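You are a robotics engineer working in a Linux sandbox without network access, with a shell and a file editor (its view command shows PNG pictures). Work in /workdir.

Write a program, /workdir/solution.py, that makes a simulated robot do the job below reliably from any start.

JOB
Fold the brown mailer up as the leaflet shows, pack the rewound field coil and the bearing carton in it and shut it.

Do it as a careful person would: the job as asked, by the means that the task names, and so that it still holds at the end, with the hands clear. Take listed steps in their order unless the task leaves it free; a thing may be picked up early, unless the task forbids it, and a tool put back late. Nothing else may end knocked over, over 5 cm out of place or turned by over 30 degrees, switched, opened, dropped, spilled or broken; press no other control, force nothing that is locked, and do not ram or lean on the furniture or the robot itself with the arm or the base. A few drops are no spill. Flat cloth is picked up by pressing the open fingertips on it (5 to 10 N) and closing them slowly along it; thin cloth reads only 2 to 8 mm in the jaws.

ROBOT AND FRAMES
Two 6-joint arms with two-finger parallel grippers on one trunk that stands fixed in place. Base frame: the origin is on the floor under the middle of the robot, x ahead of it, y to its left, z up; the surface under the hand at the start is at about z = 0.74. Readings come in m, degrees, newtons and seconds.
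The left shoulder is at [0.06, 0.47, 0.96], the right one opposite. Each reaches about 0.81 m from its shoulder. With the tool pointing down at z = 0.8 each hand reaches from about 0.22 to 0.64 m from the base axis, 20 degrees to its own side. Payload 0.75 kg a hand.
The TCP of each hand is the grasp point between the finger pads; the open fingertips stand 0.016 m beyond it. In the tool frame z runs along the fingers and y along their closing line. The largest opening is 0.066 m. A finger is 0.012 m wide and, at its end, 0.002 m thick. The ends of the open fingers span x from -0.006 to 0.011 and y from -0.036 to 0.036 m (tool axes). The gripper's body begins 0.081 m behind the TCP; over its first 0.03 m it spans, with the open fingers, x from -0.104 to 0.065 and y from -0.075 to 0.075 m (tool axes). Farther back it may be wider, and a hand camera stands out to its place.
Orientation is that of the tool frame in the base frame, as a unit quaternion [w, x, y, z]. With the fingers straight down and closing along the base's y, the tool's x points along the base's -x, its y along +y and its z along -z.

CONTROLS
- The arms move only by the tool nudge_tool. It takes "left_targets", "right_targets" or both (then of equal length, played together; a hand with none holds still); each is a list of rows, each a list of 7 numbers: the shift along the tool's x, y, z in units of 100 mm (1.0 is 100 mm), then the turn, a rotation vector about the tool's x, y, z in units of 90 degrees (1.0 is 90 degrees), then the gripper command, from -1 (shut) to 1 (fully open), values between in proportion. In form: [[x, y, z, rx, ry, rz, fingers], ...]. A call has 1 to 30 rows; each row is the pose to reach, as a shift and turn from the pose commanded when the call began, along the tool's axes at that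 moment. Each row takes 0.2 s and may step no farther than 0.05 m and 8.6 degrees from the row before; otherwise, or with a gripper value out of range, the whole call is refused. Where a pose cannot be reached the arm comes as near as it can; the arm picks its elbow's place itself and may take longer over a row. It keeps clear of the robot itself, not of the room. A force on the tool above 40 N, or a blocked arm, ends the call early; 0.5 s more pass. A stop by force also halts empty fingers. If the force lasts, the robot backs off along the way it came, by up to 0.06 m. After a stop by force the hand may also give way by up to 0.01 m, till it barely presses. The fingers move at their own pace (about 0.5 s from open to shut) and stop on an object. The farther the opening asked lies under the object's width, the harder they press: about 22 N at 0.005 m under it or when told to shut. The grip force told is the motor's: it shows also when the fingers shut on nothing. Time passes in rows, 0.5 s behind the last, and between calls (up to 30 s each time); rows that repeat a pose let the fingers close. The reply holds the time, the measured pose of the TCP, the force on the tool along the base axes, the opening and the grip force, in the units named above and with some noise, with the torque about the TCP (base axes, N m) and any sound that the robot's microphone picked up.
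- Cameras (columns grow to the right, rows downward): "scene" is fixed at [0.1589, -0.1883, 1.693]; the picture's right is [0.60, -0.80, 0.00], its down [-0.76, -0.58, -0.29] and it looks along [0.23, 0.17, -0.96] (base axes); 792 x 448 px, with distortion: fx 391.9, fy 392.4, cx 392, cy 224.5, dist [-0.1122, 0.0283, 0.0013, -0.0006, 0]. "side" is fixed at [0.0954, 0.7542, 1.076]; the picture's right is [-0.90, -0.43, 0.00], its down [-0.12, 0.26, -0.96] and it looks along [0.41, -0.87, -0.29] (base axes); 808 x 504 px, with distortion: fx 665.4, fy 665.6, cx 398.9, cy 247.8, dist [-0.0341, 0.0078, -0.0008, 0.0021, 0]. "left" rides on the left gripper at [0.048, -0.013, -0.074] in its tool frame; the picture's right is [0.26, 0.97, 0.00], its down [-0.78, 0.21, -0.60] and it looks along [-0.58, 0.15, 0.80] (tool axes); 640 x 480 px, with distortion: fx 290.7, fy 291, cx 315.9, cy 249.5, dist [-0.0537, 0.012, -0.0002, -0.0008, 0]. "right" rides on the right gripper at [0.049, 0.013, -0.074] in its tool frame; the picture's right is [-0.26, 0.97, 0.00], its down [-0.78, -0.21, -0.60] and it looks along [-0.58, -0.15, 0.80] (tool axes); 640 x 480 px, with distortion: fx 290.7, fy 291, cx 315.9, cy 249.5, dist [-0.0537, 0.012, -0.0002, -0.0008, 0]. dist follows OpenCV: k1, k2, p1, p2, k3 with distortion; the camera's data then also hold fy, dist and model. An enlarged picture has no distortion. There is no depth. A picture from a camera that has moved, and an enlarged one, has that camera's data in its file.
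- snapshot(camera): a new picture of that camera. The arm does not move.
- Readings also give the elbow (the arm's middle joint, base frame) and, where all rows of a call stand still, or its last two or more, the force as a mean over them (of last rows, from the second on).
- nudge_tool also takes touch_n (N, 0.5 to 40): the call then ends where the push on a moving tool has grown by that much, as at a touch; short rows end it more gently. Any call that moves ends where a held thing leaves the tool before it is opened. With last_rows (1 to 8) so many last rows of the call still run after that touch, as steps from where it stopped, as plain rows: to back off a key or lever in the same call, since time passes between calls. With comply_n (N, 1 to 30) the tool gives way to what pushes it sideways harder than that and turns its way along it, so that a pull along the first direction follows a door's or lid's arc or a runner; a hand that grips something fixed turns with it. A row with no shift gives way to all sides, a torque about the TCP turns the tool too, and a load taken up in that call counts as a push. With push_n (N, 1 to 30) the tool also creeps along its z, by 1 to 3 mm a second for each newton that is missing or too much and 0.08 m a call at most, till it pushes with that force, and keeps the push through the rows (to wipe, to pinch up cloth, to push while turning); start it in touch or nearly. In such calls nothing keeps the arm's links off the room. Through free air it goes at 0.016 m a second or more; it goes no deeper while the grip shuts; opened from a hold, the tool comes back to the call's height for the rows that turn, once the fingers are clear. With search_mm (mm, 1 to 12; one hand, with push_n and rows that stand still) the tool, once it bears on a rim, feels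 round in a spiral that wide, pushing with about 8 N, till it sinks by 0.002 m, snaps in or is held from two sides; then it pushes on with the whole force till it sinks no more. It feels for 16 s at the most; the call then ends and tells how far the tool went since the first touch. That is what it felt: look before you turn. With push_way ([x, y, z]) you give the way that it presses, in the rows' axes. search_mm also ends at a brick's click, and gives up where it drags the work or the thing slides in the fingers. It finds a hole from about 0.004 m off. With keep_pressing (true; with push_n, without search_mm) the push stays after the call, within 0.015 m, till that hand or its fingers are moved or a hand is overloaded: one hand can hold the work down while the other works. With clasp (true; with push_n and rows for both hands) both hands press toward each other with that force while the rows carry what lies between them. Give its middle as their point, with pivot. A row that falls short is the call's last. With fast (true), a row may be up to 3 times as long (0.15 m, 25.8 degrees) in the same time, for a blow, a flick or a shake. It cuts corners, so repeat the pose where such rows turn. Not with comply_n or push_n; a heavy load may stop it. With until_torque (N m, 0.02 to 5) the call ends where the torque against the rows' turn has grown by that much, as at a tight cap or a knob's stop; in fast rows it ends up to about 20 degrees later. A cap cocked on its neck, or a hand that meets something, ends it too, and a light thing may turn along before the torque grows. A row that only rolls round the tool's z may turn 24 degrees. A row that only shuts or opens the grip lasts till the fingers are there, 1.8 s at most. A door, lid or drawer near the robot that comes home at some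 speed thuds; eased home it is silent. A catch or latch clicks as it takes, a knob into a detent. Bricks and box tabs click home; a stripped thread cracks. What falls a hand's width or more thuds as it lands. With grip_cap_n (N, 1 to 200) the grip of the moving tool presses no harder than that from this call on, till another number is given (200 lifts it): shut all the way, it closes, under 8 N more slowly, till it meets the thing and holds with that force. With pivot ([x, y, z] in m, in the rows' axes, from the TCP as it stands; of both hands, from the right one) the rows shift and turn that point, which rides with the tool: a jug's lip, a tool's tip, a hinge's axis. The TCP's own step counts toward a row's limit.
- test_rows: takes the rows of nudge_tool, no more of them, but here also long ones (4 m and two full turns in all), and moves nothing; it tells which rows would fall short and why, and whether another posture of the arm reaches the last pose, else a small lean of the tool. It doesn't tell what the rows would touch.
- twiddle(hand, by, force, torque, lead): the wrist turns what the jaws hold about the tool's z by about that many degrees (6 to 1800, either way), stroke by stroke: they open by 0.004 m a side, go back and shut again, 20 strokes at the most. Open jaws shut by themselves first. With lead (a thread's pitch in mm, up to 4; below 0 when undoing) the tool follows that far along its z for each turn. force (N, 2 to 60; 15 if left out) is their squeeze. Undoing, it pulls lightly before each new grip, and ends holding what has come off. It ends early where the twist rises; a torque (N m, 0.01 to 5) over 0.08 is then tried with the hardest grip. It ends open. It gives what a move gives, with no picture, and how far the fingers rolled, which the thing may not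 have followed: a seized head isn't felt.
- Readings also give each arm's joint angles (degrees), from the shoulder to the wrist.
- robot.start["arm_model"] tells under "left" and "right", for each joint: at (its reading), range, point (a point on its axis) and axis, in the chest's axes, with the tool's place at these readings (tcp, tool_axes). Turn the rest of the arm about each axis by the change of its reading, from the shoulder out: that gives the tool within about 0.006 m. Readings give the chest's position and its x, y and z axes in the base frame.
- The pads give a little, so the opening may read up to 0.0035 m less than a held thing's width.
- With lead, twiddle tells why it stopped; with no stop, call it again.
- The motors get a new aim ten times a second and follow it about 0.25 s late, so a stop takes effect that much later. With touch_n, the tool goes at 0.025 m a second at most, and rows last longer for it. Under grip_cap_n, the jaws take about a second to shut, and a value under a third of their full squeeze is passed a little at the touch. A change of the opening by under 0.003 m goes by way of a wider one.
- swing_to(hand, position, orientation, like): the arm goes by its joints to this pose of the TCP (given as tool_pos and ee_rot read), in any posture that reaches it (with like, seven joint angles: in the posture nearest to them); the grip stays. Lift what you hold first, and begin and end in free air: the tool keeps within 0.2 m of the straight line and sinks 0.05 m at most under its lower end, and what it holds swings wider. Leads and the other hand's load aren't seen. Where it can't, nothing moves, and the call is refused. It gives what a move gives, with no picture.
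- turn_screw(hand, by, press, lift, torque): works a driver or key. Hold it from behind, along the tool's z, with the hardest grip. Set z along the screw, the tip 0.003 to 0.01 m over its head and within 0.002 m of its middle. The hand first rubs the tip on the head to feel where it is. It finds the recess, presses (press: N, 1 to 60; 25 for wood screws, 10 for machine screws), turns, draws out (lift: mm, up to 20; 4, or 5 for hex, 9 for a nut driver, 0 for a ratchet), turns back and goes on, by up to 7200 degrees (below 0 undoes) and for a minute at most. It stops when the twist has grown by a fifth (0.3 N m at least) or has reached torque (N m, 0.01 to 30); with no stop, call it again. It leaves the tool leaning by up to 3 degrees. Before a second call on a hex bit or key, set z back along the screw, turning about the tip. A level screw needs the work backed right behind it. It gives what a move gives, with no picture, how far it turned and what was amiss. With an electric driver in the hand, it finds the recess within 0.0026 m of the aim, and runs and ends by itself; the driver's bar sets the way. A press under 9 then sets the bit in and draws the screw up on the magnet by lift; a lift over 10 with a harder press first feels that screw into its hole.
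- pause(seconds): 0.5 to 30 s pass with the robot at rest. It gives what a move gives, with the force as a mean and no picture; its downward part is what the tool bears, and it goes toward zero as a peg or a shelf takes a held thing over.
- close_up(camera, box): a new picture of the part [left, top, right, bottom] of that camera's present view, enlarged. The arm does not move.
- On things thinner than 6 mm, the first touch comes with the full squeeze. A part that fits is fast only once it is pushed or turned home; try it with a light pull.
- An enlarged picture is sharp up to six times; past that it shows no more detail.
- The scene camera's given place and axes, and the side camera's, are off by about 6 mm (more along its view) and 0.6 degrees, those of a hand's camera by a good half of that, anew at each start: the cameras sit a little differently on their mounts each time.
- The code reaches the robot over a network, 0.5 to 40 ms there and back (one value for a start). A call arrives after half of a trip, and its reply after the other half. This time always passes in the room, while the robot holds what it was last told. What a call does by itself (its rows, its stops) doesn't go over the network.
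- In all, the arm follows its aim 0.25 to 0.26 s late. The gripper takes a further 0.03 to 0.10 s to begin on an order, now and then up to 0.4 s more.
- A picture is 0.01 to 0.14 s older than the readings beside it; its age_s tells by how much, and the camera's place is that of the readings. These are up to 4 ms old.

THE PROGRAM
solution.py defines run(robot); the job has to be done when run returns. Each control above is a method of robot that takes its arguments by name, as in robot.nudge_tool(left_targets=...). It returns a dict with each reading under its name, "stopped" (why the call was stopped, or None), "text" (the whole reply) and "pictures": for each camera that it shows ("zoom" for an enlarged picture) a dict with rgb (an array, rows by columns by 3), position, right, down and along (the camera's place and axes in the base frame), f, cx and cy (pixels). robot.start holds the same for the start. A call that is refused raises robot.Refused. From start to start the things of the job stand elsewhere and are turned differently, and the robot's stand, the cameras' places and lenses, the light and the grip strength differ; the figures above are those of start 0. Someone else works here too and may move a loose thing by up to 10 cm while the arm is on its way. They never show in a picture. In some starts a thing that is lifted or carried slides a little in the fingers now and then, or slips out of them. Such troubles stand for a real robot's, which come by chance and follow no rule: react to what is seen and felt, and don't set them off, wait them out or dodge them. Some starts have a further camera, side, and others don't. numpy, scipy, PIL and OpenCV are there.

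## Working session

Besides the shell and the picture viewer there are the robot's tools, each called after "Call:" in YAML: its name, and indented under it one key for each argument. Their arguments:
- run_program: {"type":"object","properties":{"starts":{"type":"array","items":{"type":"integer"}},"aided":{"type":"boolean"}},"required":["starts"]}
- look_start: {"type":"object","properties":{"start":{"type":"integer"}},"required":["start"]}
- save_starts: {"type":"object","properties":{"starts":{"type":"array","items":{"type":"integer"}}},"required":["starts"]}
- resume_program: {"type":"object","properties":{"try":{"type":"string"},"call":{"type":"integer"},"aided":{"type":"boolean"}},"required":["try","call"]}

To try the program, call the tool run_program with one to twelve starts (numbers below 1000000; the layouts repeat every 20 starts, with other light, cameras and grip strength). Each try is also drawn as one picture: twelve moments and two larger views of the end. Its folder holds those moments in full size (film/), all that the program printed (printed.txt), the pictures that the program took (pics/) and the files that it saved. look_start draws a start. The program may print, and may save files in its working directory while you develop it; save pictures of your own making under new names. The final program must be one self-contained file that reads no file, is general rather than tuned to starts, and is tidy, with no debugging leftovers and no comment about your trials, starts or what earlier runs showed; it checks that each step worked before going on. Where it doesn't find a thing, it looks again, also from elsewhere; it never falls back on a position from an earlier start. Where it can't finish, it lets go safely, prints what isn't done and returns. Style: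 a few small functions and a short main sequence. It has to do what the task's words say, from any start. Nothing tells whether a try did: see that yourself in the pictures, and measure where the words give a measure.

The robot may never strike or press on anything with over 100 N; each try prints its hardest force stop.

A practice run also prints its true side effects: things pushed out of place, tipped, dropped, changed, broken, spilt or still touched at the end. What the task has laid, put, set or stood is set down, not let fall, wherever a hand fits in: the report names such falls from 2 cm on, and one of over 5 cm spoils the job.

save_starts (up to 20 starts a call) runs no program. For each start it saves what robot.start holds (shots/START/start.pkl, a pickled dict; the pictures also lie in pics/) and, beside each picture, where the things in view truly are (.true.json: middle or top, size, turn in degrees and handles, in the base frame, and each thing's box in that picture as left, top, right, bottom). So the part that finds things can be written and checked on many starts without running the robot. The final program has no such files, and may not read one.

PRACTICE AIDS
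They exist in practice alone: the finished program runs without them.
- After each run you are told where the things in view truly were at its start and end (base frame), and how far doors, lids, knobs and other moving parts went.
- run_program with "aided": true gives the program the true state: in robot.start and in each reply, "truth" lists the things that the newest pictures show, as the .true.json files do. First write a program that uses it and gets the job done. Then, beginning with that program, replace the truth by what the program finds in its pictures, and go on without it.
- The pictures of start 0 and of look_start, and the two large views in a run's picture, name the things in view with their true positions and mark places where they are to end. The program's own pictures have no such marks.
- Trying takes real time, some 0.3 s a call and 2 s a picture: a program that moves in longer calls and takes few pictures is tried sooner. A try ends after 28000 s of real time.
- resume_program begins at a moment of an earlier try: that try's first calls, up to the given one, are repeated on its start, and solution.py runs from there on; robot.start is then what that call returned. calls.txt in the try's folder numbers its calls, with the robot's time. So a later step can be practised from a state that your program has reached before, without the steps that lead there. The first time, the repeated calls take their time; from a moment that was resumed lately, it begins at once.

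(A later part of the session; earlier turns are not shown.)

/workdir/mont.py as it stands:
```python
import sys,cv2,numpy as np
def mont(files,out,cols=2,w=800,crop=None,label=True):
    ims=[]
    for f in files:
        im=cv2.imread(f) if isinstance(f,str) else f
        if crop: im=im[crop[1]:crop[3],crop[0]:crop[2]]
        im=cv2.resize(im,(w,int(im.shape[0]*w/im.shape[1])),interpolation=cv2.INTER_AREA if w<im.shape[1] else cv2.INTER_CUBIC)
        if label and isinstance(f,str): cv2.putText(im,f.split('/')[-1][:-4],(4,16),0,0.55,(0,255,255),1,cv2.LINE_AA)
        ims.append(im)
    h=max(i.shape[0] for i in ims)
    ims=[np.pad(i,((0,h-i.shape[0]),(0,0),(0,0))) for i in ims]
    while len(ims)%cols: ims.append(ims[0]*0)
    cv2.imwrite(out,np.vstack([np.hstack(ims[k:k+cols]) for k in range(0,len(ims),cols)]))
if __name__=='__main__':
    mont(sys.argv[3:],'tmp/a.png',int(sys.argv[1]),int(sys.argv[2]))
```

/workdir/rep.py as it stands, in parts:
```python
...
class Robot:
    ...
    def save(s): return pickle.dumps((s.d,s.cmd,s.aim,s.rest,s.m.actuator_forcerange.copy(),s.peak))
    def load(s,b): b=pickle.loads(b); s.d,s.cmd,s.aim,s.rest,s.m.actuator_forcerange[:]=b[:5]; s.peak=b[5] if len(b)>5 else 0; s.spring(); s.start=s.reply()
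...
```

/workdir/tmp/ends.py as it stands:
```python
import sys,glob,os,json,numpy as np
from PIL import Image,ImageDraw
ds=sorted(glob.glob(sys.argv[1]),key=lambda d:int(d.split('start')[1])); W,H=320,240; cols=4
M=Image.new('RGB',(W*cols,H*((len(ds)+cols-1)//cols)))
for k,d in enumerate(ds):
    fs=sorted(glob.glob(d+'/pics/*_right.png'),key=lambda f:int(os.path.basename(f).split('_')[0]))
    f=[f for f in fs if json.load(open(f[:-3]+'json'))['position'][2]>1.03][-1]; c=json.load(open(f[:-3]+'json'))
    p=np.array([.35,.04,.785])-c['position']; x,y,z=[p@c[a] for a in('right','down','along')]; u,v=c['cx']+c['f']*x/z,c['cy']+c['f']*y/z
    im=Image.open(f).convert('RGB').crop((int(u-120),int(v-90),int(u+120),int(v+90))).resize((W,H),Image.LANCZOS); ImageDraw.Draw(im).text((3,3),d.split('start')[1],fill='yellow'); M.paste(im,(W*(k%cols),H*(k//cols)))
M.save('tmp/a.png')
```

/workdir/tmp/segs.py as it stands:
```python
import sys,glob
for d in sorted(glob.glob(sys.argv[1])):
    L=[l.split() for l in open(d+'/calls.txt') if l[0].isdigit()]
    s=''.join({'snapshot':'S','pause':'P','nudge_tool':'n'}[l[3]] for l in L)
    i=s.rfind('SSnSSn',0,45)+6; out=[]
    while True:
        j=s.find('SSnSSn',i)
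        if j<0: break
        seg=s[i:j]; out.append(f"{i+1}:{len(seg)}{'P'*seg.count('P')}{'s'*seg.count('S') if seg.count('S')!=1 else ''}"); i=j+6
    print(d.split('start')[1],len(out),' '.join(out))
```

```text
truly, parts that move: brown mailer front wall turns from 90 (shut) to 0 (open) degrees: 0 at the start, 0 to 144.8 on the way, 83.5 at the end; brown mailer back wall turns from 90 (shut) to 0 (open) degrees: -0 at the start, -0 to 134.3 on the way, 91.2 at the end; brown mailer left outer wall turns from 90 (shut) to 0 (open) degrees: -0 at the start, -0.1 to 90.6 on the way, 89.6 at the end; brown mailer left front ear turns from 90 (shut) to 0 (open) degrees: -0 at the start, -23.2 to 147.9 on the way, 89.5 at the end; brown mailer left back ear turns from 90 (shut) to 0 (open) degrees: 0 at the start, -38.4 to 148.7 on the way, 89.5 at the end; brown mailer left wall top turns from 90 (shut) to 0 (open) degrees: 0 at the start, -0.5 to 99.5 on the way, 81.2 at the end; brown mailer right outer wall turns from 90 (shut) to 0 (open) degrees: -0 at the start, -0.3 to 90.4 on the way, 89.6 at the end; brown mailer right front ear turns from 90 (shut) to 0 (open) degrees: -0 at the start, -23.2 to 147.8 on the way, 89.6 at the end

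start 663427: the program ran to its end; ended at 1003 s after 559 calls; force stops 0; side effects: none; picture: runs/059_start663427/film.png
truly, at the start (base frame, m): brown mailer middle [0.311, 0.04, 0.741], turned -76.0 degrees; rewound field coil middle [0.549, -0.237, 0.748], turned 142.0 degrees; brown mailer inside top [0.314, 0.041, 0.743], turned -76.0 degrees; bearing carton middle [0.314, -0.246, 0.748], turned 126.0 degrees; brown mailer back wall middle [0.396, 0.061, 0.741], turned to -0.0 degrees (shut 90.0, open 0.0); brown mailer right back ear middle [0.423, -0.05, 0.741], turned to 0.0 degrees (shut 90.0, open 0.0); brown mailer front wall middle [0.226, 0.019, 0.741], turned to 0.0 degrees (shut 90.0, open 0.0); brown mailer right outer wall middle [0.341, -0.081, 0.741], turned to -0.0 degrees (shut 90.0, open 0.0); brown mailer left back ear middle [0.367, 0.173, 0.741], turned to 0.0 degrees (shut 90.0, open 0.0); brown mailer left outer wall middle [0.28, 0.161, 0.741], turned to -0.0 degrees (shut 90.0, open 0.0); brown mailer lid middle [0.48, 0.083, 0.741], turned to -0.0 degrees (shut 90.0, open 0.0); brown mailer right wall top middle [0.35, -0.115, 0.741], turned to 0.0 degrees (shut 90.0, open 0.0); brown mailer right front ear middle [0.255, -0.093, 0.741], turned to -0.0 degrees (shut 90.0, open 0.0); brown mailer left wall top middle [0.272, 0.195, 0.741], turned to 0.0 degrees (shut 90.0, open 0.0); brown mailer right lid wing middle [0.506, -0.019, 0.741], turned to 0.0 degrees (shut 90.0, open 0.0); brown mailer left front ear middle [0.199, 0.13, 0.741], turned to -0.0 degrees (shut 90.0, open 0.0)
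truly, at the end (base frame, m): brown mailer middle [0.349, 0.035, 0.741], turned -88.0 degrees; rewound field coil middle [0.36, 0.071, 0.751], turned -180.0 degrees; brown mailer inside top [0.353, 0.036, 0.743], turned -88.0 degrees; bearing carton middle [0.357, 0.004, 0.751], turned 3.0 degrees; yellow pilot lamp middle [0.37, 0.351, 0.763], turned -90.0 degrees; red link plug middle [0.31, 0.349, 0.762], turned -90.0 degrees; brown mailer left wall top middle [0.345, 0.126, 0.804], turned to 90.6 degrees (shut 90.0, open 0.0); red pilot lamp middle [0.37, 0.395, 0.763], turned -90.0 degrees; brown mailer left outer wall middle [0.345, 0.129, 0.773], turned to 89.6 degrees (shut 90.0, open 0.0); blue link plug middle [0.31, 0.395, 0.762], turned -90.0 degrees; brown mailer left inner wall middle [0.346, 0.122, 0.773], turned to 88.8 degrees (shut 90.0, open 0.0); brown mailer left back ear middle [0.376, 0.127, 0.771], turned to 89.5 degrees (shut 90.0, open 0.0); brown mailer left lid wing middle [0.347, 0.116, 0.779], turned to 92.3 degrees (shut 90.0, open 0.0); brown mailer left front ear middle [0.311, 0.124, 0.774], turned to 89.5 degrees (shut 90.0, open 0.0); lamp block middle [0.34, 0.395, 0.747], turned -90.0 degrees; brown mailer right wall top middle [0.353, -0.055, 0.805], turned to 83.9 degrees (shut 90.0, open 0.0)
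truly, parts that move: brown mailer back wall turns from 90 (shut) to 0 (open) degrees: -0 at the start, -0.1 to 134.9 on the way, 91.2 at the end; brown mailer right back ear turns from 90 (shut) to 0 (open) degrees: 0 at the start, -27.9 to 148.3 on the way, 89.5 at the end; brown mailer front wall turns from 90 (shut) to 0 (open) degrees: 0 at the start, 0 to 145.4 on the way, 84.2 at the end; brown mailer right outer wall turns from 90 (shut) to 0 (open) degrees: -0 at the start, -0 to 90.5 on the way, 89.6 at the end; brown mailer left back ear turns from 90 (shut) to 0 (open) degrees: 0 at the start, -27.9 to 150.2 on the way, 89.5 at the end; brown mailer left outer wall turns from 90 (shut) to 0 (open) degrees: -0 at the start, -0.1 to 90.5 on the way, 89.6 at the end; brown mailer lid turns from 90 (shut) to 0 (open) degrees: -0 at the start, -3.2 to 91.3 on the way, 91.3 at the end; brown mailer right wall top turns from 90 (shut) to 0 (open) degrees: 0 at the start, 0 to 98.8 on the way, 83.9 at the end
```

```bash
cd /workdir && export OMP_NUM_THREADS=1 OPENBLAS_NUM_THREADS=1 && python3 tmp/segs.py 'runs/059_*' | cut -c1-260; python3 tmp/ends.py 'runs/059_*'; cp tmp/a.png tmp/ends59.png
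```

```text
107838 16 35:6 47:15P 68:18P 92:10 108:24P 138:17P 161:10 177:22PP 205:22PP 233:20 259:36 301:36 343:36 385:36 427:10 443:37
218959 19 35:6 47:16P 69:18P 93:10 109:24P 139:17P 162:10 178:22PP 206:22PP 234:20 260:36 302:20 328:36 370:20sss 396:18sss 420:18 444:23 473:24P 503:67P
330071 23 44:1 51:9ss 66:6 78:6 90:18P 114:20P 140:12 158:25P 189:17P 212:10 228:22PP 256:22PP 284:22 312:37 355:21 382:36 424:11 441:21sss 468:20sss 494:19 519:25 550:26P 582:29P
41100 26 35:6 47:6 59:6 71:14P 91:16P 113:6 125:18P 149:6 161:18P 185:10 201:24P 231:17P 254:10 270:22PP 298:22PP 326:20 352:36 394:20 420:36 462:10 478:18sss 502:18sss 526:19 551:23 580:24P 610:29P
441192 27 35:6 47:6 59:6 71:14P 91:6 103:16P 125:18P 149:10 165:25P 196:23P 225:10 241:17P 264:10 280:22PP 308:22PP 336:20 362:20 388:10 404:36 446:20 472:36 514:21sss 541:19sss 566:19 591:23 620:24P 650:31P
52221 22 35:6 47:6 59:16P 81:6 93:18P 117:10 133:24P 163:17P 186:10 202:22PP 230:22PP 258:21 285:36 327:21 354:36 396:18sss 420:9ss 435:19sss 460:21 487:23 516:24P 546:25P
552304 22 35:6 47:6 59:6 71:6 83:16P 105:18P 129:10 145:24P 175:17P 198:10 214:22PP 242:22PP 270:20 296:36 338:20 364:36 406:19sss 431:18sss 455:20 481:23 510:24P 540:26P
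63343 23 35:6 47:6 59:15P 80:21P 107:11 124:25P 155:17P 178:13 197:22PP 225:22PP 253:20 279:36 321:20 347:36 389:10 405:21sss 432:16sss 454:17sss 477:19sss 502:20 528:23 557:24P 587:27P
663427 20 35:6 47:6 59:16P 81:18P 105:12 123:25P 154:17P 177:12 195:22PP 223:22PP 251:20 277:36 319:20 345:36 387:20sss 413:21sss 440:19 465:24 495:24P 525:29P
74465 21 35:6 47:6 59:6 71:15P 92:18P 116:10 132:24P 162:17P 185:10 201:22PP 229:22PP 257:20 283:36 325:20 351:36 393:18sss 417:17sss 440:19 465:23 494:24P 524:31P
85586 21 35:6 47:6 59:15P 80:19P 105:10 121:24P 151:17P 174:10 190:22PP 218:22PP 246:20 272:36 314:20 340:36 382:11 399:20sss 425:18sss 449:20 475:23 504:24P 534:26P
96717 20 35:6 47:6 59:15P 80:20P 106:10 122:24P 152:17P 175:10 191:22PP 219:22PP 247:20 273:36 315:20 341:36 383:18sss 407:21sss 434:20 460:23 489:24P 519:29P
```

View /workdir/tmp/ends59.png

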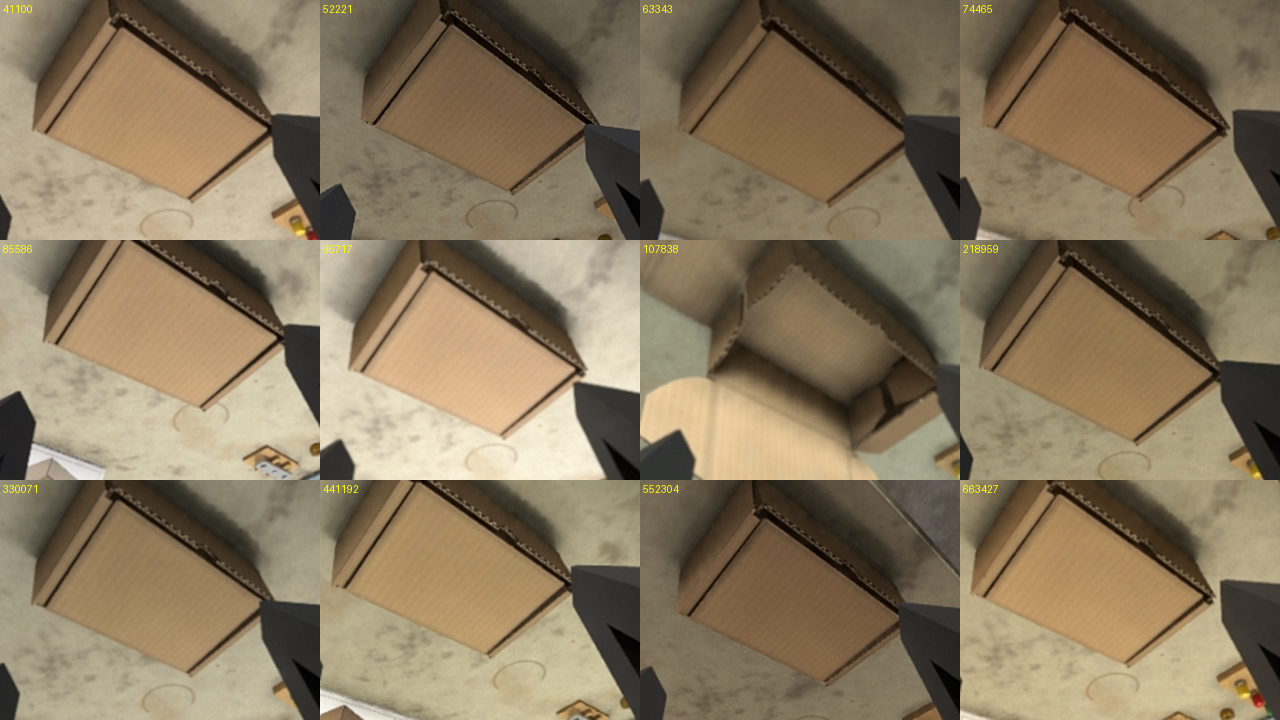

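```bash
cd /workdir && export OMP_NUM_THREADS=1 OPENBLAS_NUM_THREADS=1 && python3 mk.py warm lid && cat src/y_dev.py src/z_steps.py mk.py | cut -c1-220
```

```text
import pickle, base64, zlib, traceback
LONG={'front':'front wall','back':'back wall','lid':'lid','tuck':'tuck flap','wing':'lid wing','outer':'outer wall','top':'wall top','inner':'inner wall'}
def longname(n):
    if n=='floor': return 'brown mailer'
    w=n.split(' ',1); return 'brown mailer '+(LONG[n] if len(w)==1 else w[0]+' '+LONG.get(w[1],w[1]))
SHORT={n:''.join(w[0] for w in n.split()) if ' ' in n else n[0].upper() for n in PANELS}
class Spy:
    def __init__(s,robot,n=0): s.r=robot; s.n=n; s.start=robot.start; s.Refused=robot.Refused; s.truth={}; s.now={}; s.log=[]; s.note(robot.start); s.rig=None; s.box=None; s.batch,s.calls,s.qs={},{},{}
    def note(s,r):
        s.t=r.get('t',s.__dict__.get('t',0))
        if r.get('truth'): s.now={t['name']:t for t in r['truth']}; s.truth.update(s.now); s.__dict__.setdefault('when',{}).update(dict.fromkeys(s.now,s.n))
    def __getattr__(s,k):
        def call(**kw):
            r=getattr(s.r,k)(**kw); s.n+=1; s.note(r)
            s.log.append((s.n,k,kw,{a:b for a,b in r.items() if a!='pictures'}))
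            if r.get('heard') and 'side' not in s.step: print('SOUND',s.n,s.step,r['heard'][:30])
            if r.get('stopped') or any('reach' in a for a in r): print('STOP',s.n,s.step,str(r.get('stopped'))[11:32],str(r.get('stopped'))[70:80],[r[a][:50] for a in r if 'reach' in a])
            if k in('nudge_tool','pause'):
                out=''
                for arm in (s.rig.left,s.rig.right):
                    if arm.name+'_targets' in kw:
                        arm.read(r); p,R=arm.actual()[:2]; M=about(Z,s.box.heading); tip=M.T@(p+R@TIP-s.box.origin); e=M.T@(p-arm.aim()[0])
                        out+=f" {arm.name[0].upper()}{len(kw[arm.name+'_targets'])} tip({tip[0]:.0f},{tip[1]:.0f},{tip[2]:.1f}) e({e[0]:.1f},{e[1]:.1f},{e[2]:.1f}) op{arm.opening:.1f}"
                say(f"{s.n} t{s.t:.0f}{out} | {s.diff()}"+(' !'+str(r['stopped']) if r.get('stopped') else '')+(' '+r['heard'] if r.get('heard') else ''))
            return r
        return call
    def items(s):
        d={SHORT[n]:round(s.now[longname(n)]['now']) for n in PANELS if n!='floor' and longname(n) in s.now}
        m=s.now.get('brown mailer')
        if m: d['at']=f"({m['centre'][0]*1000:.0f},{m['centre'][1]*1000:.0f},{m['centre'][2]*1000-741:.0f},h{(m['yaw']+270)%360-180:.0f},t{m['tilt']:.0f})"
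        return d
    def state(s): return ' '.join(f'{k}={v}' for k,v in s.items().items() if v!=0)
    def diff(s):
        d=s.items(); old=s.__dict__.setdefault('old',{}); out=' '.join(f'{k}={v}' for k,v in d.items() if old.get(k,0)!=v); old.update(d); return out
LINES=[]
def say(t):
    LINES.append(t)
    if VERBOSE: print(t)
def real(rig): return not hasattr(type(rig.robot.r),'shot')
def gauge(spy,p): return about(Z,spy.gauge[2])@p+np.r_[spy.gauge[:2],0]
def true_box(spy,seen,old):
    box=Mailer(old.origin,old.heading); box.folds=dict(old.folds)
    for n in PANELS:
        if n!='floor' and longname(n) in seen: box.folds[n]=float(spy.truth[longname(n)]['now'])
    m=spy.truth['brown mailer']; free=[n for n in ('front','back','left outer','right outer') if longname(n) not in seen and any(PANELS[c][0]==n and longname(c) in seen for c in PANELS)]
    x0=np.r_[np.array(m['centre'][:2])*1000,(m['yaw']+270)%360-180,[box.folds[n] for n in free]]
    mid={n:np.r_[(np.min(P[3],0)+np.max(P[3],0))/2,1.5] for n,P in PANELS.items()}
    def res(x):
        box.origin,box.heading=np.r_[x[:2],740],x[2]; box.folds.update(zip(free,x[3:])); F=box.frames()
        return np.concatenate([(F[n][0]@mid[n]+F[n][1]-1000*np.array(seen[longname(n)]['centre']))*(1 if n.split()[-1] in('floor','front','back','outer','top','inner') else .4) for n in PANELS if longname(n) in seen]+[(x
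    res(least_squares(res,x0,loss='soft_l1').x)
    for n in free: box.folds[n]=(box.folds[n]+180)%360-180
    box.origin,box.heading=gauge(spy,box.origin),box.heading+spy.gauge[2]
    return box
def record(rig,box,kind,before,expected):
    spy=rig.robot; seen=dict(spy.batch if real(rig) else spy.now); calls=dict(spy.calls); qs=dict(spy.qs); spy.batch,spy.calls,spy.qs={},{},{}
    guess=Mailer(box.origin,box.heading); guess.folds=dict(box.folds) if real(rig) else box.folds|expected; true=true_box(spy,seen,guess) if kind=='look' and 'brown mailer' in spy.truth else box
    things={t.name:(gauge(spy,np.array(spy.truth[t.name]['centre'])*1000),spy.truth[t.name]['yaw']+spy.gauge[2],spy.when[t.name]) for t in box.things if t.name in spy.truth}
    spy.looks.append(dict(kind=kind,step=spy.step,calls=calls,arms=qs,before=before,true=(true.origin,true.heading,dict(true.folds)),seen=list(seen),expected=expected,things=things,got=box.state))
    return true,things
real_look,real_spot,real_snapshot,real_approach,real_attempt=look,spot,snapshot,approach,attempt
def snapshot(rig,arm):
    v=real_snapshot(rig,arm); spy=rig.robot; key=arm.name+' 2'*(arm.name in spy.calls); spy.batch.update(spy.now); spy.calls[key]=spy.n; spy.qs[key]=(arm.errors.copy(),arm.q.copy()); return v
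def approach(rig,box,arm,pose,flipped=False):
    if real(rig): real_approach(rig,box,arm,pose,flipped)
    else: rig.swing({arm:pose},[arm]*flipped)
def attempt(rig,box,move,*a):
    def told(*b):
        try: move(*b)
        except Trouble as e: say(f'## {move.__name__}: {str(e)[:80]}'); print('##',rig.robot.n,move.__name__,str(e)[:50]); raise
    rig.robot.tried=getattr(rig.robot,'__dict__').get('tried',[])+[move]
    if not real(rig) and rig.robot.tried.count(move)>2*OPT.get('tries',6): raise Trouble('enough')
    real_attempt(rig,box,told,*a)
def place_things(box,things):
    for t in box.things:
        if t.name in things: t.place,t.yaw=np.r_[things[t.name][0][:2],740],things[t.name][1]
def look(rig,box):
    spy=rig.robot; spy.batch,spy.calls,spy.qs={},{},{}; before,expected=(box.origin.copy(),box.heading,dict(box.folds)),dict(box.expected)
    try:
        if real(rig): real_look(rig,box)
    finally: true,things=record(rig,box,'look',before,expected)
    if not real(rig): box.state,box.expected=true.state,{}; place_things(box,things)
    e=box.state-true.state; N=['x','y','h']+[SHORT[n] for n in NAMES[1:]]
    say(f"-- look {spy.n} {spy.step} ({box.origin[0]:.0f},{box.origin[1]:.0f},{box.heading:.0f}) "+' '.join(f'{SHORT[n]}={v:.0f}' for n,v in box.folds.items() if abs(v)>3)+f" m{np.round(list(box.matches.values()),2)} ERR
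def spot(rig,thing,arm):
    spy=rig.robot; box=spy.box; spy.batch,spy.calls,spy.qs={},{},{}
    try:
        if real(rig): real_spot(rig,thing,arm)
    finally: _,things=record(rig,box,'spot',(box.origin.copy(),box.heading,dict(box.folds)),{})
    if not real(rig): place_things(box,things)
    say(f"-- spot {thing.place[:2].round()} {thing.yaw:.0f} true {things.get(thing.name)}")
def dump(rig,box,name):
    spy=rig.robot; b=dict(box.__dict__); b['things']=[dict(place=t.place,yaw=t.yaw) for t in box.things]
    return pickle.dumps(dict(n=spy.n,box=b,left=rig.left.__dict__,right=rig.right.__dict__,truth=spy.truth,now=spy.now,gauge=spy.gauge))
def revive(robot,blob):
    spy=Spy(robot); rig=Rig(spy); box=Mailer((340,40,740),0); spy.rig,spy.box,spy.gauge,spy.looks,spy.step=rig,box,np.zeros(3),[],''
    box.things=contents()
    if blob:
        st=pickle.loads(blob); spy.n=st['n']; spy.truth=st['truth']; spy.now=st['now']; spy.gauge=st['gauge']; rig.left.__dict__.update(st['left']); rig.right.__dict__.update(st['right'])
        for t,d in zip(box.things,st['box'].pop('things')): t.__dict__.update(d)
        box.__dict__.update(st['box'])
    return rig,box
VERBOSE=1; OPT={}

def warm(rig,box):
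    if real(rig):
        ok=calibrate(rig,box); spy=rig.robot
        if spy.truth: true=true_box(spy,dict(spy.now),box); spy.gauge[2]=box.heading-true.heading; spy.gauge[:2]=(box.origin-about(Z,spy.gauge[2])@true.origin)[:2]
        print('cal',ok)
    elif OPT.get('survey'):
        for *place,roll,lean,pitch in SURVEY: rig.swing({arm:Mailer((0,20,TABLE),0).pose(arm,place,roll,lean,pitch,OPEN) for arm in rig.arms},rig.arms if lean>35 else ())
    else:
        retire(rig,*rig.arms)
        for d in ([60,-60,-50],[-30,-30,30],[0,0,0]): rig.swing({a:home(a)._replace(place=home(a).place+np.multiply(d,[1,a.side,1])) for a in rig.arms})
    retire(rig,*rig.arms); look(rig,box)
NAMES_='warm front back earsL earsR sideL sideR coil carton crease wingL wingR lid'.split()
def nth(k):
    def go(rig,box):
        rig.robot.step=NAMES_[k]
        if k==0: warm(rig,box)
        else: see_to(rig,box,*steps(rig,box)[k-1])
    return go
STEPS=[(n,nth(k)) for k,n in enumerate(NAMES_)]
"""python3 mk.py first last [try]: dev build; with try, embed that try's checkpoint before `first`"""
import sys,glob,pickle,base64,zlib,os
src=''.join(open(f).read() for f in sorted(glob.glob('/workdir/src/*.py')))
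G={}; exec(src,G); names=[n for n,_ in G['STEPS']]; a,b=names.index(sys.argv[1]),names.index(sys.argv[2]); blob=None
if len(sys.argv)>3:
    d=glob.glob(f'/workdir/runs/{sys.argv[3]}*')[0]; blob=open(f'{d}/ck_{(sys.argv+[names[a-1]])[4]}.pkl','rb').read(); print('resume',os.path.basename(d),'call',pickle.loads(blob)['n'])
src+=f'''
BLOB={base64.b64encode(zlib.compress(blob)) if blob else None!r}
def run(robot):
    rig,box=revive(robot,BLOB and zlib.decompress(base64.b64decode(BLOB))); rig.robot.diff()
    global VERBOSE; VERBOSE={int(os.environ.get('V',0))}; done=None
    try:
        for n,f in STEPS[{a}:{b+1}]:
            f(rig,box); say(f'== {{n}} {{rig.robot.n}}'); done=n; open(f'ck_{{n}}.pkl','wb').write(dump(rig,box,n))
    except Trouble as e: print('FAIL',e)
    except Exception: print(traceback.format_exc(limit=-3))
    print('last done:',done,'moves:',' '.join(l['step'] for l in rig.robot.looks if l['kind']=='look'))
    pickle.dump(rig.robot.log,open('log.pkl','wb')); pickle.dump(rig.robot.looks,open('looks.pkl','wb')); open('lines.txt','w').write('\\n'.join(LINES))
'''
open('/workdir/solution.py','w').write(src)
```

Call:
run_program:
  starts: [107838,441192,41100,218959]
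  aided: true

```text
start 107838: the program ran to its end; ended at 996 s after 546 calls; force stops 0; side effects: none; picture: runs/060_start107838/film.png
truly, at the start (base frame, m): brown mailer middle [0.321, 0.079, 0.741], turned -106.0 degrees; rewound field coil middle [0.536, -0.235, 0.748], turned 105.0 degrees; brown mailer inside top [0.325, 0.078, 0.743], turned -106.0 degrees; bearing carton middle [0.399, -0.268, 0.748], turned -93.0 degrees; brown mailer front wall middle [0.237, 0.104, 0.741], turned to 0.0 degrees (shut 90.0, open 0.0); brown mailer right front ear middle [0.206, -0.007, 0.741], turned to -0.0 degrees (shut 90.0, open 0.0); brown mailer right outer wall middle [0.287, -0.041, 0.741], turned to -0.0 degrees (shut 90.0, open 0.0); brown mailer back wall middle [0.406, 0.055, 0.741], turned to -0.0 degrees (shut 90.0, open 0.0); brown mailer right wall top middle [0.277, -0.074, 0.741], turned to 0.0 degrees (shut 90.0, open 0.0); brown mailer left front ear middle [0.27, 0.214, 0.741], turned to -0.0 degrees (shut 90.0, open 0.0); brown mailer left outer wall middle [0.356, 0.199, 0.741], turned to -0.0 degrees (shut 90.0, open 0.0); brown mailer right back ear middle [0.373, -0.055, 0.741], turned to 0.0 degrees (shut 90.0, open 0.0); brown mailer right inner wall middle [0.267, -0.107, 0.741], turned to 0.0 degrees (shut 90.0, open 0.0); brown mailer left wall top middle [0.366, 0.233, 0.741], turned to 0.0 degrees (shut 90.0, open 0.0); brown mailer left back ear middle [0.437, 0.165, 0.741], turned to 0.0 degrees (shut 90.0, open 0.0); brown mailer right lid wing middle [0.46, -0.071, 0.741], turned to 0.0 degrees (shut 90.0, open 0.0)
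truly, at the end (base frame, m): brown mailer middle [0.353, 0.046, 0.741], turned -90.0 degrees; rewound field coil middle [0.361, 0.079, 0.751], turned -180.0 degrees; brown mailer inside top [0.357, 0.046, 0.743], turned -90.0 degrees; bearing carton middle [0.361, 0.016, 0.751], turned -178.0 degrees; yellow pilot lamp middle [0.37, 0.351, 0.763], turned -90.0 degrees; red link plug middle [0.31, 0.349, 0.762], turned -90.0 degrees; brown mailer left wall top middle [0.352, 0.136, 0.804], turned to 91.9 degrees (shut 90.0, open 0.0); red pilot lamp middle [0.37, 0.395, 0.763], turned -90.0 degrees; blue link plug middle [0.31, 0.395, 0.762], turned -90.0 degrees; brown mailer left outer wall middle [0.352, 0.139, 0.773], turned to 89.6 degrees (shut 90.0, open 0.0); brown mailer left front ear middle [0.318, 0.136, 0.774], turned to 89.5 degrees (shut 90.0, open 0.0); lamp block middle [0.34, 0.395, 0.747], turned -90.0 degrees; brown mailer left inner wall middle [0.352, 0.132, 0.773], turned to 87.5 degrees (shut 90.0, open 0.0); brown mailer left lid wing middle [0.353, 0.127, 0.779], turned to 92.5 degrees (shut 90.0, open 0.0); brown mailer left back ear middle [0.383, 0.136, 0.771], turned to 89.5 degrees (shut 90.0, open 0.0); brown mailer right wall top middle [0.353, -0.044, 0.805], turned to 82.1 degrees (shut 90.0, open 0.0)
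truly, parts that move: brown mailer front wall turns from 90 (shut) to 0 (open) degrees: 0 at the start, 0 to 145.4 on the way, 84.4 at the end; brown mailer right front ear turns from 90 (shut) to 0 (open) degrees: -0 at the start, -24.8 to 147.4 on the way, 89.5 at the end; brown mailer right outer wall turns from 90 (shut) to 0 (open) degrees: -0 at the start, -0 to 90.4 on the way, 89.6 at the end; brown mailer back wall turns from 90 (shut) to 0 (open) degrees: -0 at the start, -0 to 134.6 on the way, 91.2 at the end; brown mailer right wall top turns from 90 (shut) to 0 (open) degrees: 0 at the start, 0 to 98.6 on the way, 82.1 at the end; brown mailer left front ear turns from 90 (shut) to 0 (open) degrees: -0 at the start, -24.8 to 148.6 on the way, 89.5 at the end; brown mailer left outer wall turns from 90 (shut) to 0 (open) degrees: -0 at the start, -0 to 90.7 on the way, 89.6 at the end; brown mailer right back ear turns from 90 (shut) to 0 (open) degrees: 0 at the start, -34.2 to 151.3 on the way, 89.5 at the end
cal True
## 398 pack the bearing carton has moved
last done: lid moves: warm front front front back back back earsL earsL earsR sideL sideL sideR sideR coil carton carton crease wingL wingR lid

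start 441192: the program ran to its end; ended at 1019 s after 569 calls; force stops 0; side effects: none; picture: runs/060_start441192/film.png
truly, at the start (base frame, m): brown mailer middle [0.325, 0.065, 0.741], turned -58.0 degrees; rewound field coil middle [0.327, -0.199, 0.748], turned -5.0 degrees; brown mailer inside top [0.329, 0.067, 0.743], turned -58.0 degrees; bearing carton middle [0.461, -0.206, 0.748], turned 80.0 degrees; brown mailer right inner wall middle [0.429, -0.099, 0.741], turned to 0.0 degrees (shut 90.0, open 0.0); brown mailer right wall top middle [0.411, -0.07, 0.741], turned to 0.0 degrees (shut 90.0, open 0.0); brown mailer right front ear middle [0.313, -0.079, 0.741], turned to -0.0 degrees (shut 90.0, open 0.0); brown mailer right outer wall middle [0.392, -0.041, 0.741], turned to -0.0 degrees (shut 90.0, open 0.0); brown mailer front wall middle [0.251, 0.018, 0.741], turned to 0.0 degrees (shut 90.0, open 0.0); brown mailer right back ear middle [0.46, 0.014, 0.741], turned to 0.0 degrees (shut 90.0, open 0.0); brown mailer left front ear middle [0.191, 0.116, 0.741], turned to -0.0 degrees (shut 90.0, open 0.0); brown mailer left outer wall middle [0.259, 0.171, 0.741], turned to -0.0 degrees (shut 90.0, open 0.0); brown mailer back wall middle [0.4, 0.112, 0.741], turned to -0.0 degrees (shut 90.0, open 0.0); brown mailer left wall top middle [0.24, 0.2, 0.741], turned to 0.0 degrees (shut 90.0, open 0.0); brown mailer left back ear middle [0.337, 0.208, 0.741], turned to 0.0 degrees (shut 90.0, open 0.0); brown mailer left inner wall middle [0.222, 0.229, 0.741], turned to 0.0 degrees (shut 90.0, open 0.0)
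truly, at the end (base frame, m): brown mailer middle [0.35, 0.03, 0.741], turned -90.0 degrees; rewound field coil middle [0.361, 0.068, 0.751], turned 178.0 degrees; brown mailer inside top [0.354, 0.03, 0.743], turned -90.0 degrees; bearing carton middle [0.358, 0.002, 0.751], turned 90.0 degrees; brown mailer left wall top middle [0.35, 0.12, 0.805], turned to 81.4 degrees (shut 90.0, open 0.0); brown mailer left outer wall middle [0.35, 0.123, 0.773], turned to 89.6 degrees (shut 90.0, open 0.0); yellow pilot lamp middle [0.32, 0.401, 0.763], turned -90.0 degrees; brown mailer left inner wall middle [0.35, 0.116, 0.775], turned to 97.9 degrees (shut 90.0, open 0.0); brown mailer left front ear middle [0.314, 0.12, 0.774], turned to 89.5 degrees (shut 90.0, open 0.0); brown mailer left lid wing middle [0.351, 0.111, 0.779], turned to 93.1 degrees (shut 90.0, open 0.0); brown mailer left back ear middle [0.38, 0.12, 0.771], turned to 89.5 degrees (shut 90.0, open 0.0); brown mailer right wall top middle [0.35, -0.06, 0.805], turned to 81.7 degrees (shut 90.0, open 0.0); red link plug middle [0.26, 0.399, 0.762], turned -90.0 degrees; brown mailer right outer wall middle [0.35, -0.064, 0.773], turned to 89.6 degrees (shut 90.0, open 0.0); brown mailer right front ear middle [0.315, -0.06, 0.774], turned to 89.5 degrees (shut 90.0, open 0.0); brown mailer right inner wall middle [0.35, -0.057, 0.774], turned to 97.5 degrees (shut 90.0, open 0.0)
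truly, parts that move: brown mailer right inner wall turns from 90 (shut) to 0 (open) degrees: 0 at the start, -0.1 to 109.4 on the way, 97.5 at the end; brown mailer right wall top turns from 90 (shut) to 0 (open) degrees: 0 at the start, 0 to 99.6 on the way, 81.7 at the end; brown mailer right front ear turns from 90 (shut) to 0 (open) degrees: -0 at the start, -27.9 to 146.7 on the way, 89.5 at the end; brown mailer right outer wall turns from 90 (shut) to 0 (open) degrees: -0 at the start, -0 to 90.4 on the way, 89.6 at the end; brown mailer front wall turns from 90 (shut) to 0 (open) degrees: 0 at the start, 0 to 146.6 on the way, 83.3 at the end; brown mailer right back ear turns from 90 (shut) to 0 (open) degrees: 0 at the start, -29.4 to 152.5 on the way, 89.5 at the end; brown mailer left front ear turns from 90 (shut) to 0 (open) degrees: -0 at the start, -27.9 to 147.7 on the way, 89.5 at the end; brown mailer left outer wall turns from 90 (shut) to 0 (open) degrees: -0 at the start, -0.1 to 90.5 on the way, 89.6 at the end
cal True
last done: lid moves: warm front front front front front front back back back earsL earsL earsR sideL sideL sideR sideR coil carton crease wingL wingR lid

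start 41100: the program ran to its end; ended at 1014 s after 558 calls; force stops 0; side effects: none; picture: runs/060_start41100/film.png
truly, at the start (base frame, m): brown mailer middle [0.349, 0.038, 0.741], turned -70.0 degrees; rewound field coil middle [0.471, -0.202, 0.748], turned -18.0 degrees; brown mailer inside top [0.353, 0.039, 0.743], turned -70.0 degrees; bearing carton middle [0.356, -0.248, 0.748], turned -115.0 degrees; brown mailer right inner wall middle [0.417, -0.144, 0.741], turned to 0.0 degrees (shut 90.0, open 0.0); brown mailer right wall top middle [0.405, -0.112, 0.741], turned to 0.0 degrees (shut 90.0, open 0.0); brown mailer right front ear middle [0.308, -0.1, 0.741], turned to -0.0 degrees (shut 90.0, open 0.0); brown mailer right outer wall middle [0.393, -0.08, 0.741], turned to -0.0 degrees (shut 90.0, open 0.0); brown mailer front wall middle [0.267, 0.007, 0.741], turned to 0.0 degrees (shut 90.0, open 0.0); brown mailer left front ear middle [0.228, 0.115, 0.741], turned to -0.0 degrees (shut 90.0, open 0.0); brown mailer right back ear middle [0.47, -0.04, 0.741], turned to 0.0 degrees (shut 90.0, open 0.0); brown mailer left outer wall middle [0.306, 0.155, 0.741], turned to -0.0 degrees (shut 90.0, open 0.0); brown mailer left wall top middle [0.294, 0.188, 0.741], turned to 0.0 degrees (shut 90.0, open 0.0); brown mailer back wall middle [0.432, 0.068, 0.741], turned to -0.0 degrees (shut 90.0, open 0.0); brown mailer left back ear middle [0.391, 0.176, 0.741], turned to 0.0 degrees (shut 90.0, open 0.0); brown mailer left inner wall middle [0.282, 0.22, 0.741], turned to 0.0 degrees (shut 90.0, open 0.0)
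truly, at the end (base frame, m): brown mailer middle [0.352, 0.036, 0.741], turned -86.0 degrees; rewound field coil middle [0.359, 0.071, 0.751], turned -175.0 degrees; brown mailer inside top [0.356, 0.036, 0.743], turned -86.0 degrees; bearing carton middle [0.362, 0.008, 0.751], turned -177.0 degrees; yellow pilot lamp middle [0.37, 0.351, 0.763], turned -90.0 degrees; red link plug middle [0.31, 0.349, 0.762], turned -90.0 degrees; brown mailer left wall top middle [0.346, 0.126, 0.805], turned to 84.3 degrees (shut 90.0, open 0.0); red pilot lamp middle [0.37, 0.395, 0.763], turned -90.0 degrees; blue link plug middle [0.31, 0.395, 0.762], turned -90.0 degrees; brown mailer left outer wall middle [0.346, 0.129, 0.773], turned to 89.6 degrees (shut 90.0, open 0.0); brown mailer left inner wall middle [0.347, 0.122, 0.774], turned to 95.0 degrees (shut 90.0, open 0.0); brown mailer left back ear middle [0.377, 0.128, 0.771], turned to 89.5 degrees (shut 90.0, open 0.0); brown mailer left lid wing middle [0.348, 0.117, 0.779], turned to 92.6 degrees (shut 90.0, open 0.0); brown mailer left front ear middle [0.311, 0.124, 0.774], turned to 89.5 degrees (shut 90.0, open 0.0); lamp block middle [0.34, 0.395, 0.747], turned -90.0 degrees; brown mailer right wall top middle [0.358, -0.054, 0.805], turned to 83.1 degrees (shut 90.0, open 0.0)
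truly, parts that move: brown mailer right inner wall turns from 90 (shut) to 0 (open) degrees: 0 at the start, 0 to 106.6 on the way, 96.2 at the end; brown mailer right wall top turns from 90 (shut) to 0 (open) degrees: 0 at the start, 0 to 98.5 on the way, 83.1 at the end; brown mailer right front ear turns from 90 (shut) to 0 (open) degrees: -0 at the start, -25.9 to 149.8 on the way, 89.5 at the end; brown mailer right outer wall turns from 90 (shut) to 0 (open) degrees: -0 at the start, -0 to 90.5 on the way, 89.6 at the end; brown mailer front wall turns from 90 (shut) to 0 (open) degrees: 0 at the start, 0 to 145.8 on the way, 83.5 at the end; brown mailer left front ear turns from 90 (shut) to 0 (open) degrees: -0 at the start, -25.9 to 150.6 on the way, 89.5 at the end; brown mailer right back ear turns from 90 (shut) to 0 (open) degrees: 0 at the start, -28.6 to 149.2 on the way, 89.5 at the end; brown mailer left outer wall turns from 90 (shut) to 0 (open) degrees: -0 at the start, -0.2 to 90.4 on the way, 89.6 at the end
cal True
last done: lid moves: warm front front front front front back back back earsL earsL earsR sideL sideL sideR sideR coil carton crease wingL wingR lid

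start 218959: the program ran to its end; ended at 1004 s after 550 calls; force stops 0; side effects: none; picture: runs/060_start218959/film.png
truly, at the start (base frame, m): brown mailer middle [0.312, 0.057, 0.741], turned -112.0 degrees; rewound field coil middle [0.274, -0.252, 0.748], turned -120.0 degrees; brown mailer inside top [0.316, 0.056, 0.743], turned -112.0 degrees; bearing carton middle [0.387, -0.237, 0.748], turned -105.0 degrees; brown mailer front wall middle [0.231, 0.09, 0.741], turned to 0.0 degrees (shut 90.0, open 0.0); brown mailer left front ear middle [0.275, 0.196, 0.741], turned to -0.0 degrees (shut 90.0, open 0.0); brown mailer back wall middle [0.394, 0.024, 0.741], turned to -0.0 degrees (shut 90.0, open 0.0); brown mailer left outer wall middle [0.359, 0.173, 0.741], turned to -0.0 degrees (shut 90.0, open 0.0); brown mailer right front ear middle [0.189, -0.017, 0.741], turned to -0.0 degrees (shut 90.0, open 0.0); brown mailer right outer wall middle [0.265, -0.059, 0.741], turned to -0.0 degrees (shut 90.0, open 0.0); brown mailer right back ear middle [0.349, -0.082, 0.741], turned to 0.0 degrees (shut 90.0, open 0.0); brown mailer right lid wing middle [0.435, -0.106, 0.741], turned to 0.0 degrees (shut 90.0, open 0.0); brown mailer right inner wall middle [0.239, -0.123, 0.741], turned to 0.0 degrees (shut 90.0, open 0.0); brown mailer left wall top middle [0.373, 0.205, 0.741], turned to 0.0 degrees (shut 90.0, open 0.0); brown mailer left back ear middle [0.436, 0.131, 0.741], turned to 0.0 degrees (shut 90.0, open 0.0); brown mailer right wall top middle [0.252, -0.091, 0.741], turned to 0.0 degrees (shut 90.0, open 0.0)
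truly, at the end (base frame, m): brown mailer middle [0.349, 0.04, 0.741], turned -88.0 degrees; rewound field coil middle [0.358, 0.076, 0.751], turned 0.0 degrees; brown mailer inside top [0.353, 0.04, 0.743], turned -88.0 degrees; bearing carton middle [0.359, 0.011, 0.751], turned -178.0 degrees; yellow pilot lamp middle [0.37, 0.351, 0.763], turned -90.0 degrees; red link plug middle [0.31, 0.349, 0.762], turned -90.0 degrees; brown mailer left wall top middle [0.345, 0.13, 0.805], turned to 80.7 degrees (shut 90.0, open 0.0); brown mailer left outer wall middle [0.345, 0.133, 0.773], turned to 89.6 degrees (shut 90.0, open 0.0); red pilot lamp middle [0.37, 0.395, 0.763], turned -90.0 degrees; blue link plug middle [0.31, 0.395, 0.762], turned -90.0 degrees; brown mailer left inner wall middle [0.346, 0.126, 0.775], turned to 98.6 degrees (shut 90.0, open 0.0); brown mailer left lid wing middle [0.347, 0.122, 0.779], turned to 89.9 degrees (shut 90.0, open 0.0); brown mailer left back ear middle [0.376, 0.131, 0.771], turned to 89.5 degrees (shut 90.0, open 0.0); brown mailer left front ear middle [0.31, 0.129, 0.774], turned to 89.5 degrees (shut 90.0, open 0.0); lamp block middle [0.34, 0.395, 0.747], turned -90.0 degrees; brown mailer right wall top middle [0.352, -0.05, 0.805], turned to 83.5 degrees (shut 90.0, open 0.0)
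truly, parts that move: brown mailer front wall turns from 90 (shut) to 0 (open) degrees: 0 at the start, 0 to 145.4 on the way, 83.5 at the end; brown mailer left front ear turns from 90 (shut) to 0 (open) degrees: -0 at the start, -24.8 to 148 on the way, 89.5 at the end; brown mailer back wall turns from 90 (shut) to 0 (open) degrees: -0 at the start, -0.1 to 134.2 on the way, 91.2 at the end; brown mailer left outer wall turns from 90 (shut) to 0 (open) degrees: -0 at the start, -0 to 90.5 on the way, 89.6 at the end; brown mailer right front ear turns from 90 (shut) to 0 (open) degrees: -0 at the start, -24.8 to 147 on the way, 89.5 at the end; brown mailer right outer wall turns from 90 (shut) to 0 (open) degrees: -0 at the start, -0 to 90.4 on the way, 89.6 at the end; brown mailer right back ear turns from 90 (shut) to 0 (open) degrees: 0 at the start, -28 to 147.9 on the way, 89.5 at the end; brown mailer right lid wing turns from 90 (shut) to 0 (open) degrees: 0 at the start, 0 to 172 on the way, 98 at the end
cal True
STOP 70 front row 1 (left hand): th ded pose i []
last done: lid moves: warm front front front front back back back earsL earsL earsR sideL sideL sideR sideR coil carton crease wingL wingR lid
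```

```bash
cd /workdir && export OMP_NUM_THREADS=1 OPENBLAS_NUM_THREADS=1 && cp old/solution_058.py solution.py && cat > tmp/crop.py <<'E'
import sys,glob,os,json,numpy as np
from PIL import Image,ImageDraw
d=glob.glob('runs/'+sys.argv[1])[0]; want=list(map(int,sys.argv[2:]))
L=[l.split() for l in open(d+'/calls.txt') if l[0].isdigit()]; snaps=[int(l[0]) for l in L if l[3]=='snapshot']
fs=sorted(glob.glob(d+'/pics/*.png'),key=lambda f:int(os.path.basename(f).split('_')[0])); fs=[f for f in fs if not os.path.basename(f).startswith('000')]
sel=[(n,f) for w in want for n,f in zip(snaps,fs) if w<=n<=w+4]
W,H=320,240; cols=4; M=Image.new('RGB',(W*cols,H*((len(sel)+cols-1)//cols)))
for k,(n,f) in enumerate(sel):
    c=json.load(open(f[:-3]+'json')); p=np.array([.35,.10,.775])-c['position']; x,y,z=[p@c[a] for a in('right','down','along')]; u,v=c['cx']+c['f']*x/z,c['cy']+c['f']*y/z; r=c['f']*.11/z
    im=Image.open(f).convert('RGB').crop((int(u-r),int(v-r*.75),int(u+r),int(v+r*.75))).resize((W,H),Image.LANCZOS); ImageDraw.Draw(im).text((3,3),str(n),fill='red'); M.paste(im,(W*(k%cols),H*(k//cols)))
M.save('tmp/a.png')
E
python3 tmp/crop.py '059_start107838' 253 295 479 480; cat lib.py | cut -c1-200 | head -50
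```

```text
import glob,pickle,os,sys,numpy as np
src=''.join(open(f).read() for f in sorted(glob.glob('/workdir/src/*.py'))); open('/tmp/dev.py','w').write(src)
exec(compile(src,'/tmp/dev.py','exec'))
np.set_printoptions(precision=2,suppress=True,linewidth=190)
def draw(view,box,k=1,crop=False):
    im=cv2.resize(np.ascontiguousarray(view.picture['rgb'][...,::-1]),None,fx=k,fy=k,interpolation=cv2.INTER_CUBIC); pn,pts,n,free=view.edges(box); at=view.pixels(carried(stacked(box),pn,pts))
    for p,f in zip(at,free): cv2.circle(im,tuple(np.int32(((p+.5)*k-.5)*16)),int(10*k**.5),(0,255,0) if f else (255,255,0),-1,cv2.LINE_AA,4)
    if crop:
        c=np.int32(np.clip(np.median(at,0),crop,np.array(view.brown.shape[::-1])-crop)*k); r=int(crop*k); im=im[c[1]-r:c[1]+r,c[0]-r:c[0]+r]
    return im
import json,cv2
from mont import mont
def pics(d):
    L=pickle.load(open(d+'/log.pkl','rb')); F=[f for f in sorted(glob.glob(d+'/pics/*.png'),key=lambda f:int(os.path.basename(f).split('_')[0])) if not os.path.basename(f).startswith('000')]
    S=[n for n,c,kw,r in L if c in('snapshot','close_up')]; return dict(zip(S,F[len(F)-len(S):]))
def picture(f): return dict(json.load(open(f[:-3]+'json')),rgb=cv2.imread(f)[...,::-1].copy())
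class FakeArm(Arm):
    def __init__(s,name,errors,q): s.name,s.side,s.errors,s.q,s.fingers=name,1 if name=='left' else -1,errors,q,0
def mailer(t): b=Mailer(t[0],t[1]); b.folds=dict(t[2]); return b
def looks(d):
    P=pics(d)
    for k in pickle.load(open(d+'/looks.pkl','rb')):
        k['files']={a:P[n] for a,n in k['calls'].items()}; k['dir']=d; k['P']=P; yield k
import functools
@functools.cache
def fingers(d,name):
    F=[f for f in pics(d).values() if f.endswith(name+'.png')][:8]; a=FakeArm(name,np.zeros(17),np.zeros(6))
    return np.float32(np.mean([View(picture(f),a).dark for f in F],0)>.45)
def views(k):
    V=[]
    for a,f in k['files'].items():
        arm=FakeArm(a.split()[0],*k['arms'][a]); arm.fingers=fingers(k['dir'],arm.name); V.append(View(picture(f),arm))
    return V
```

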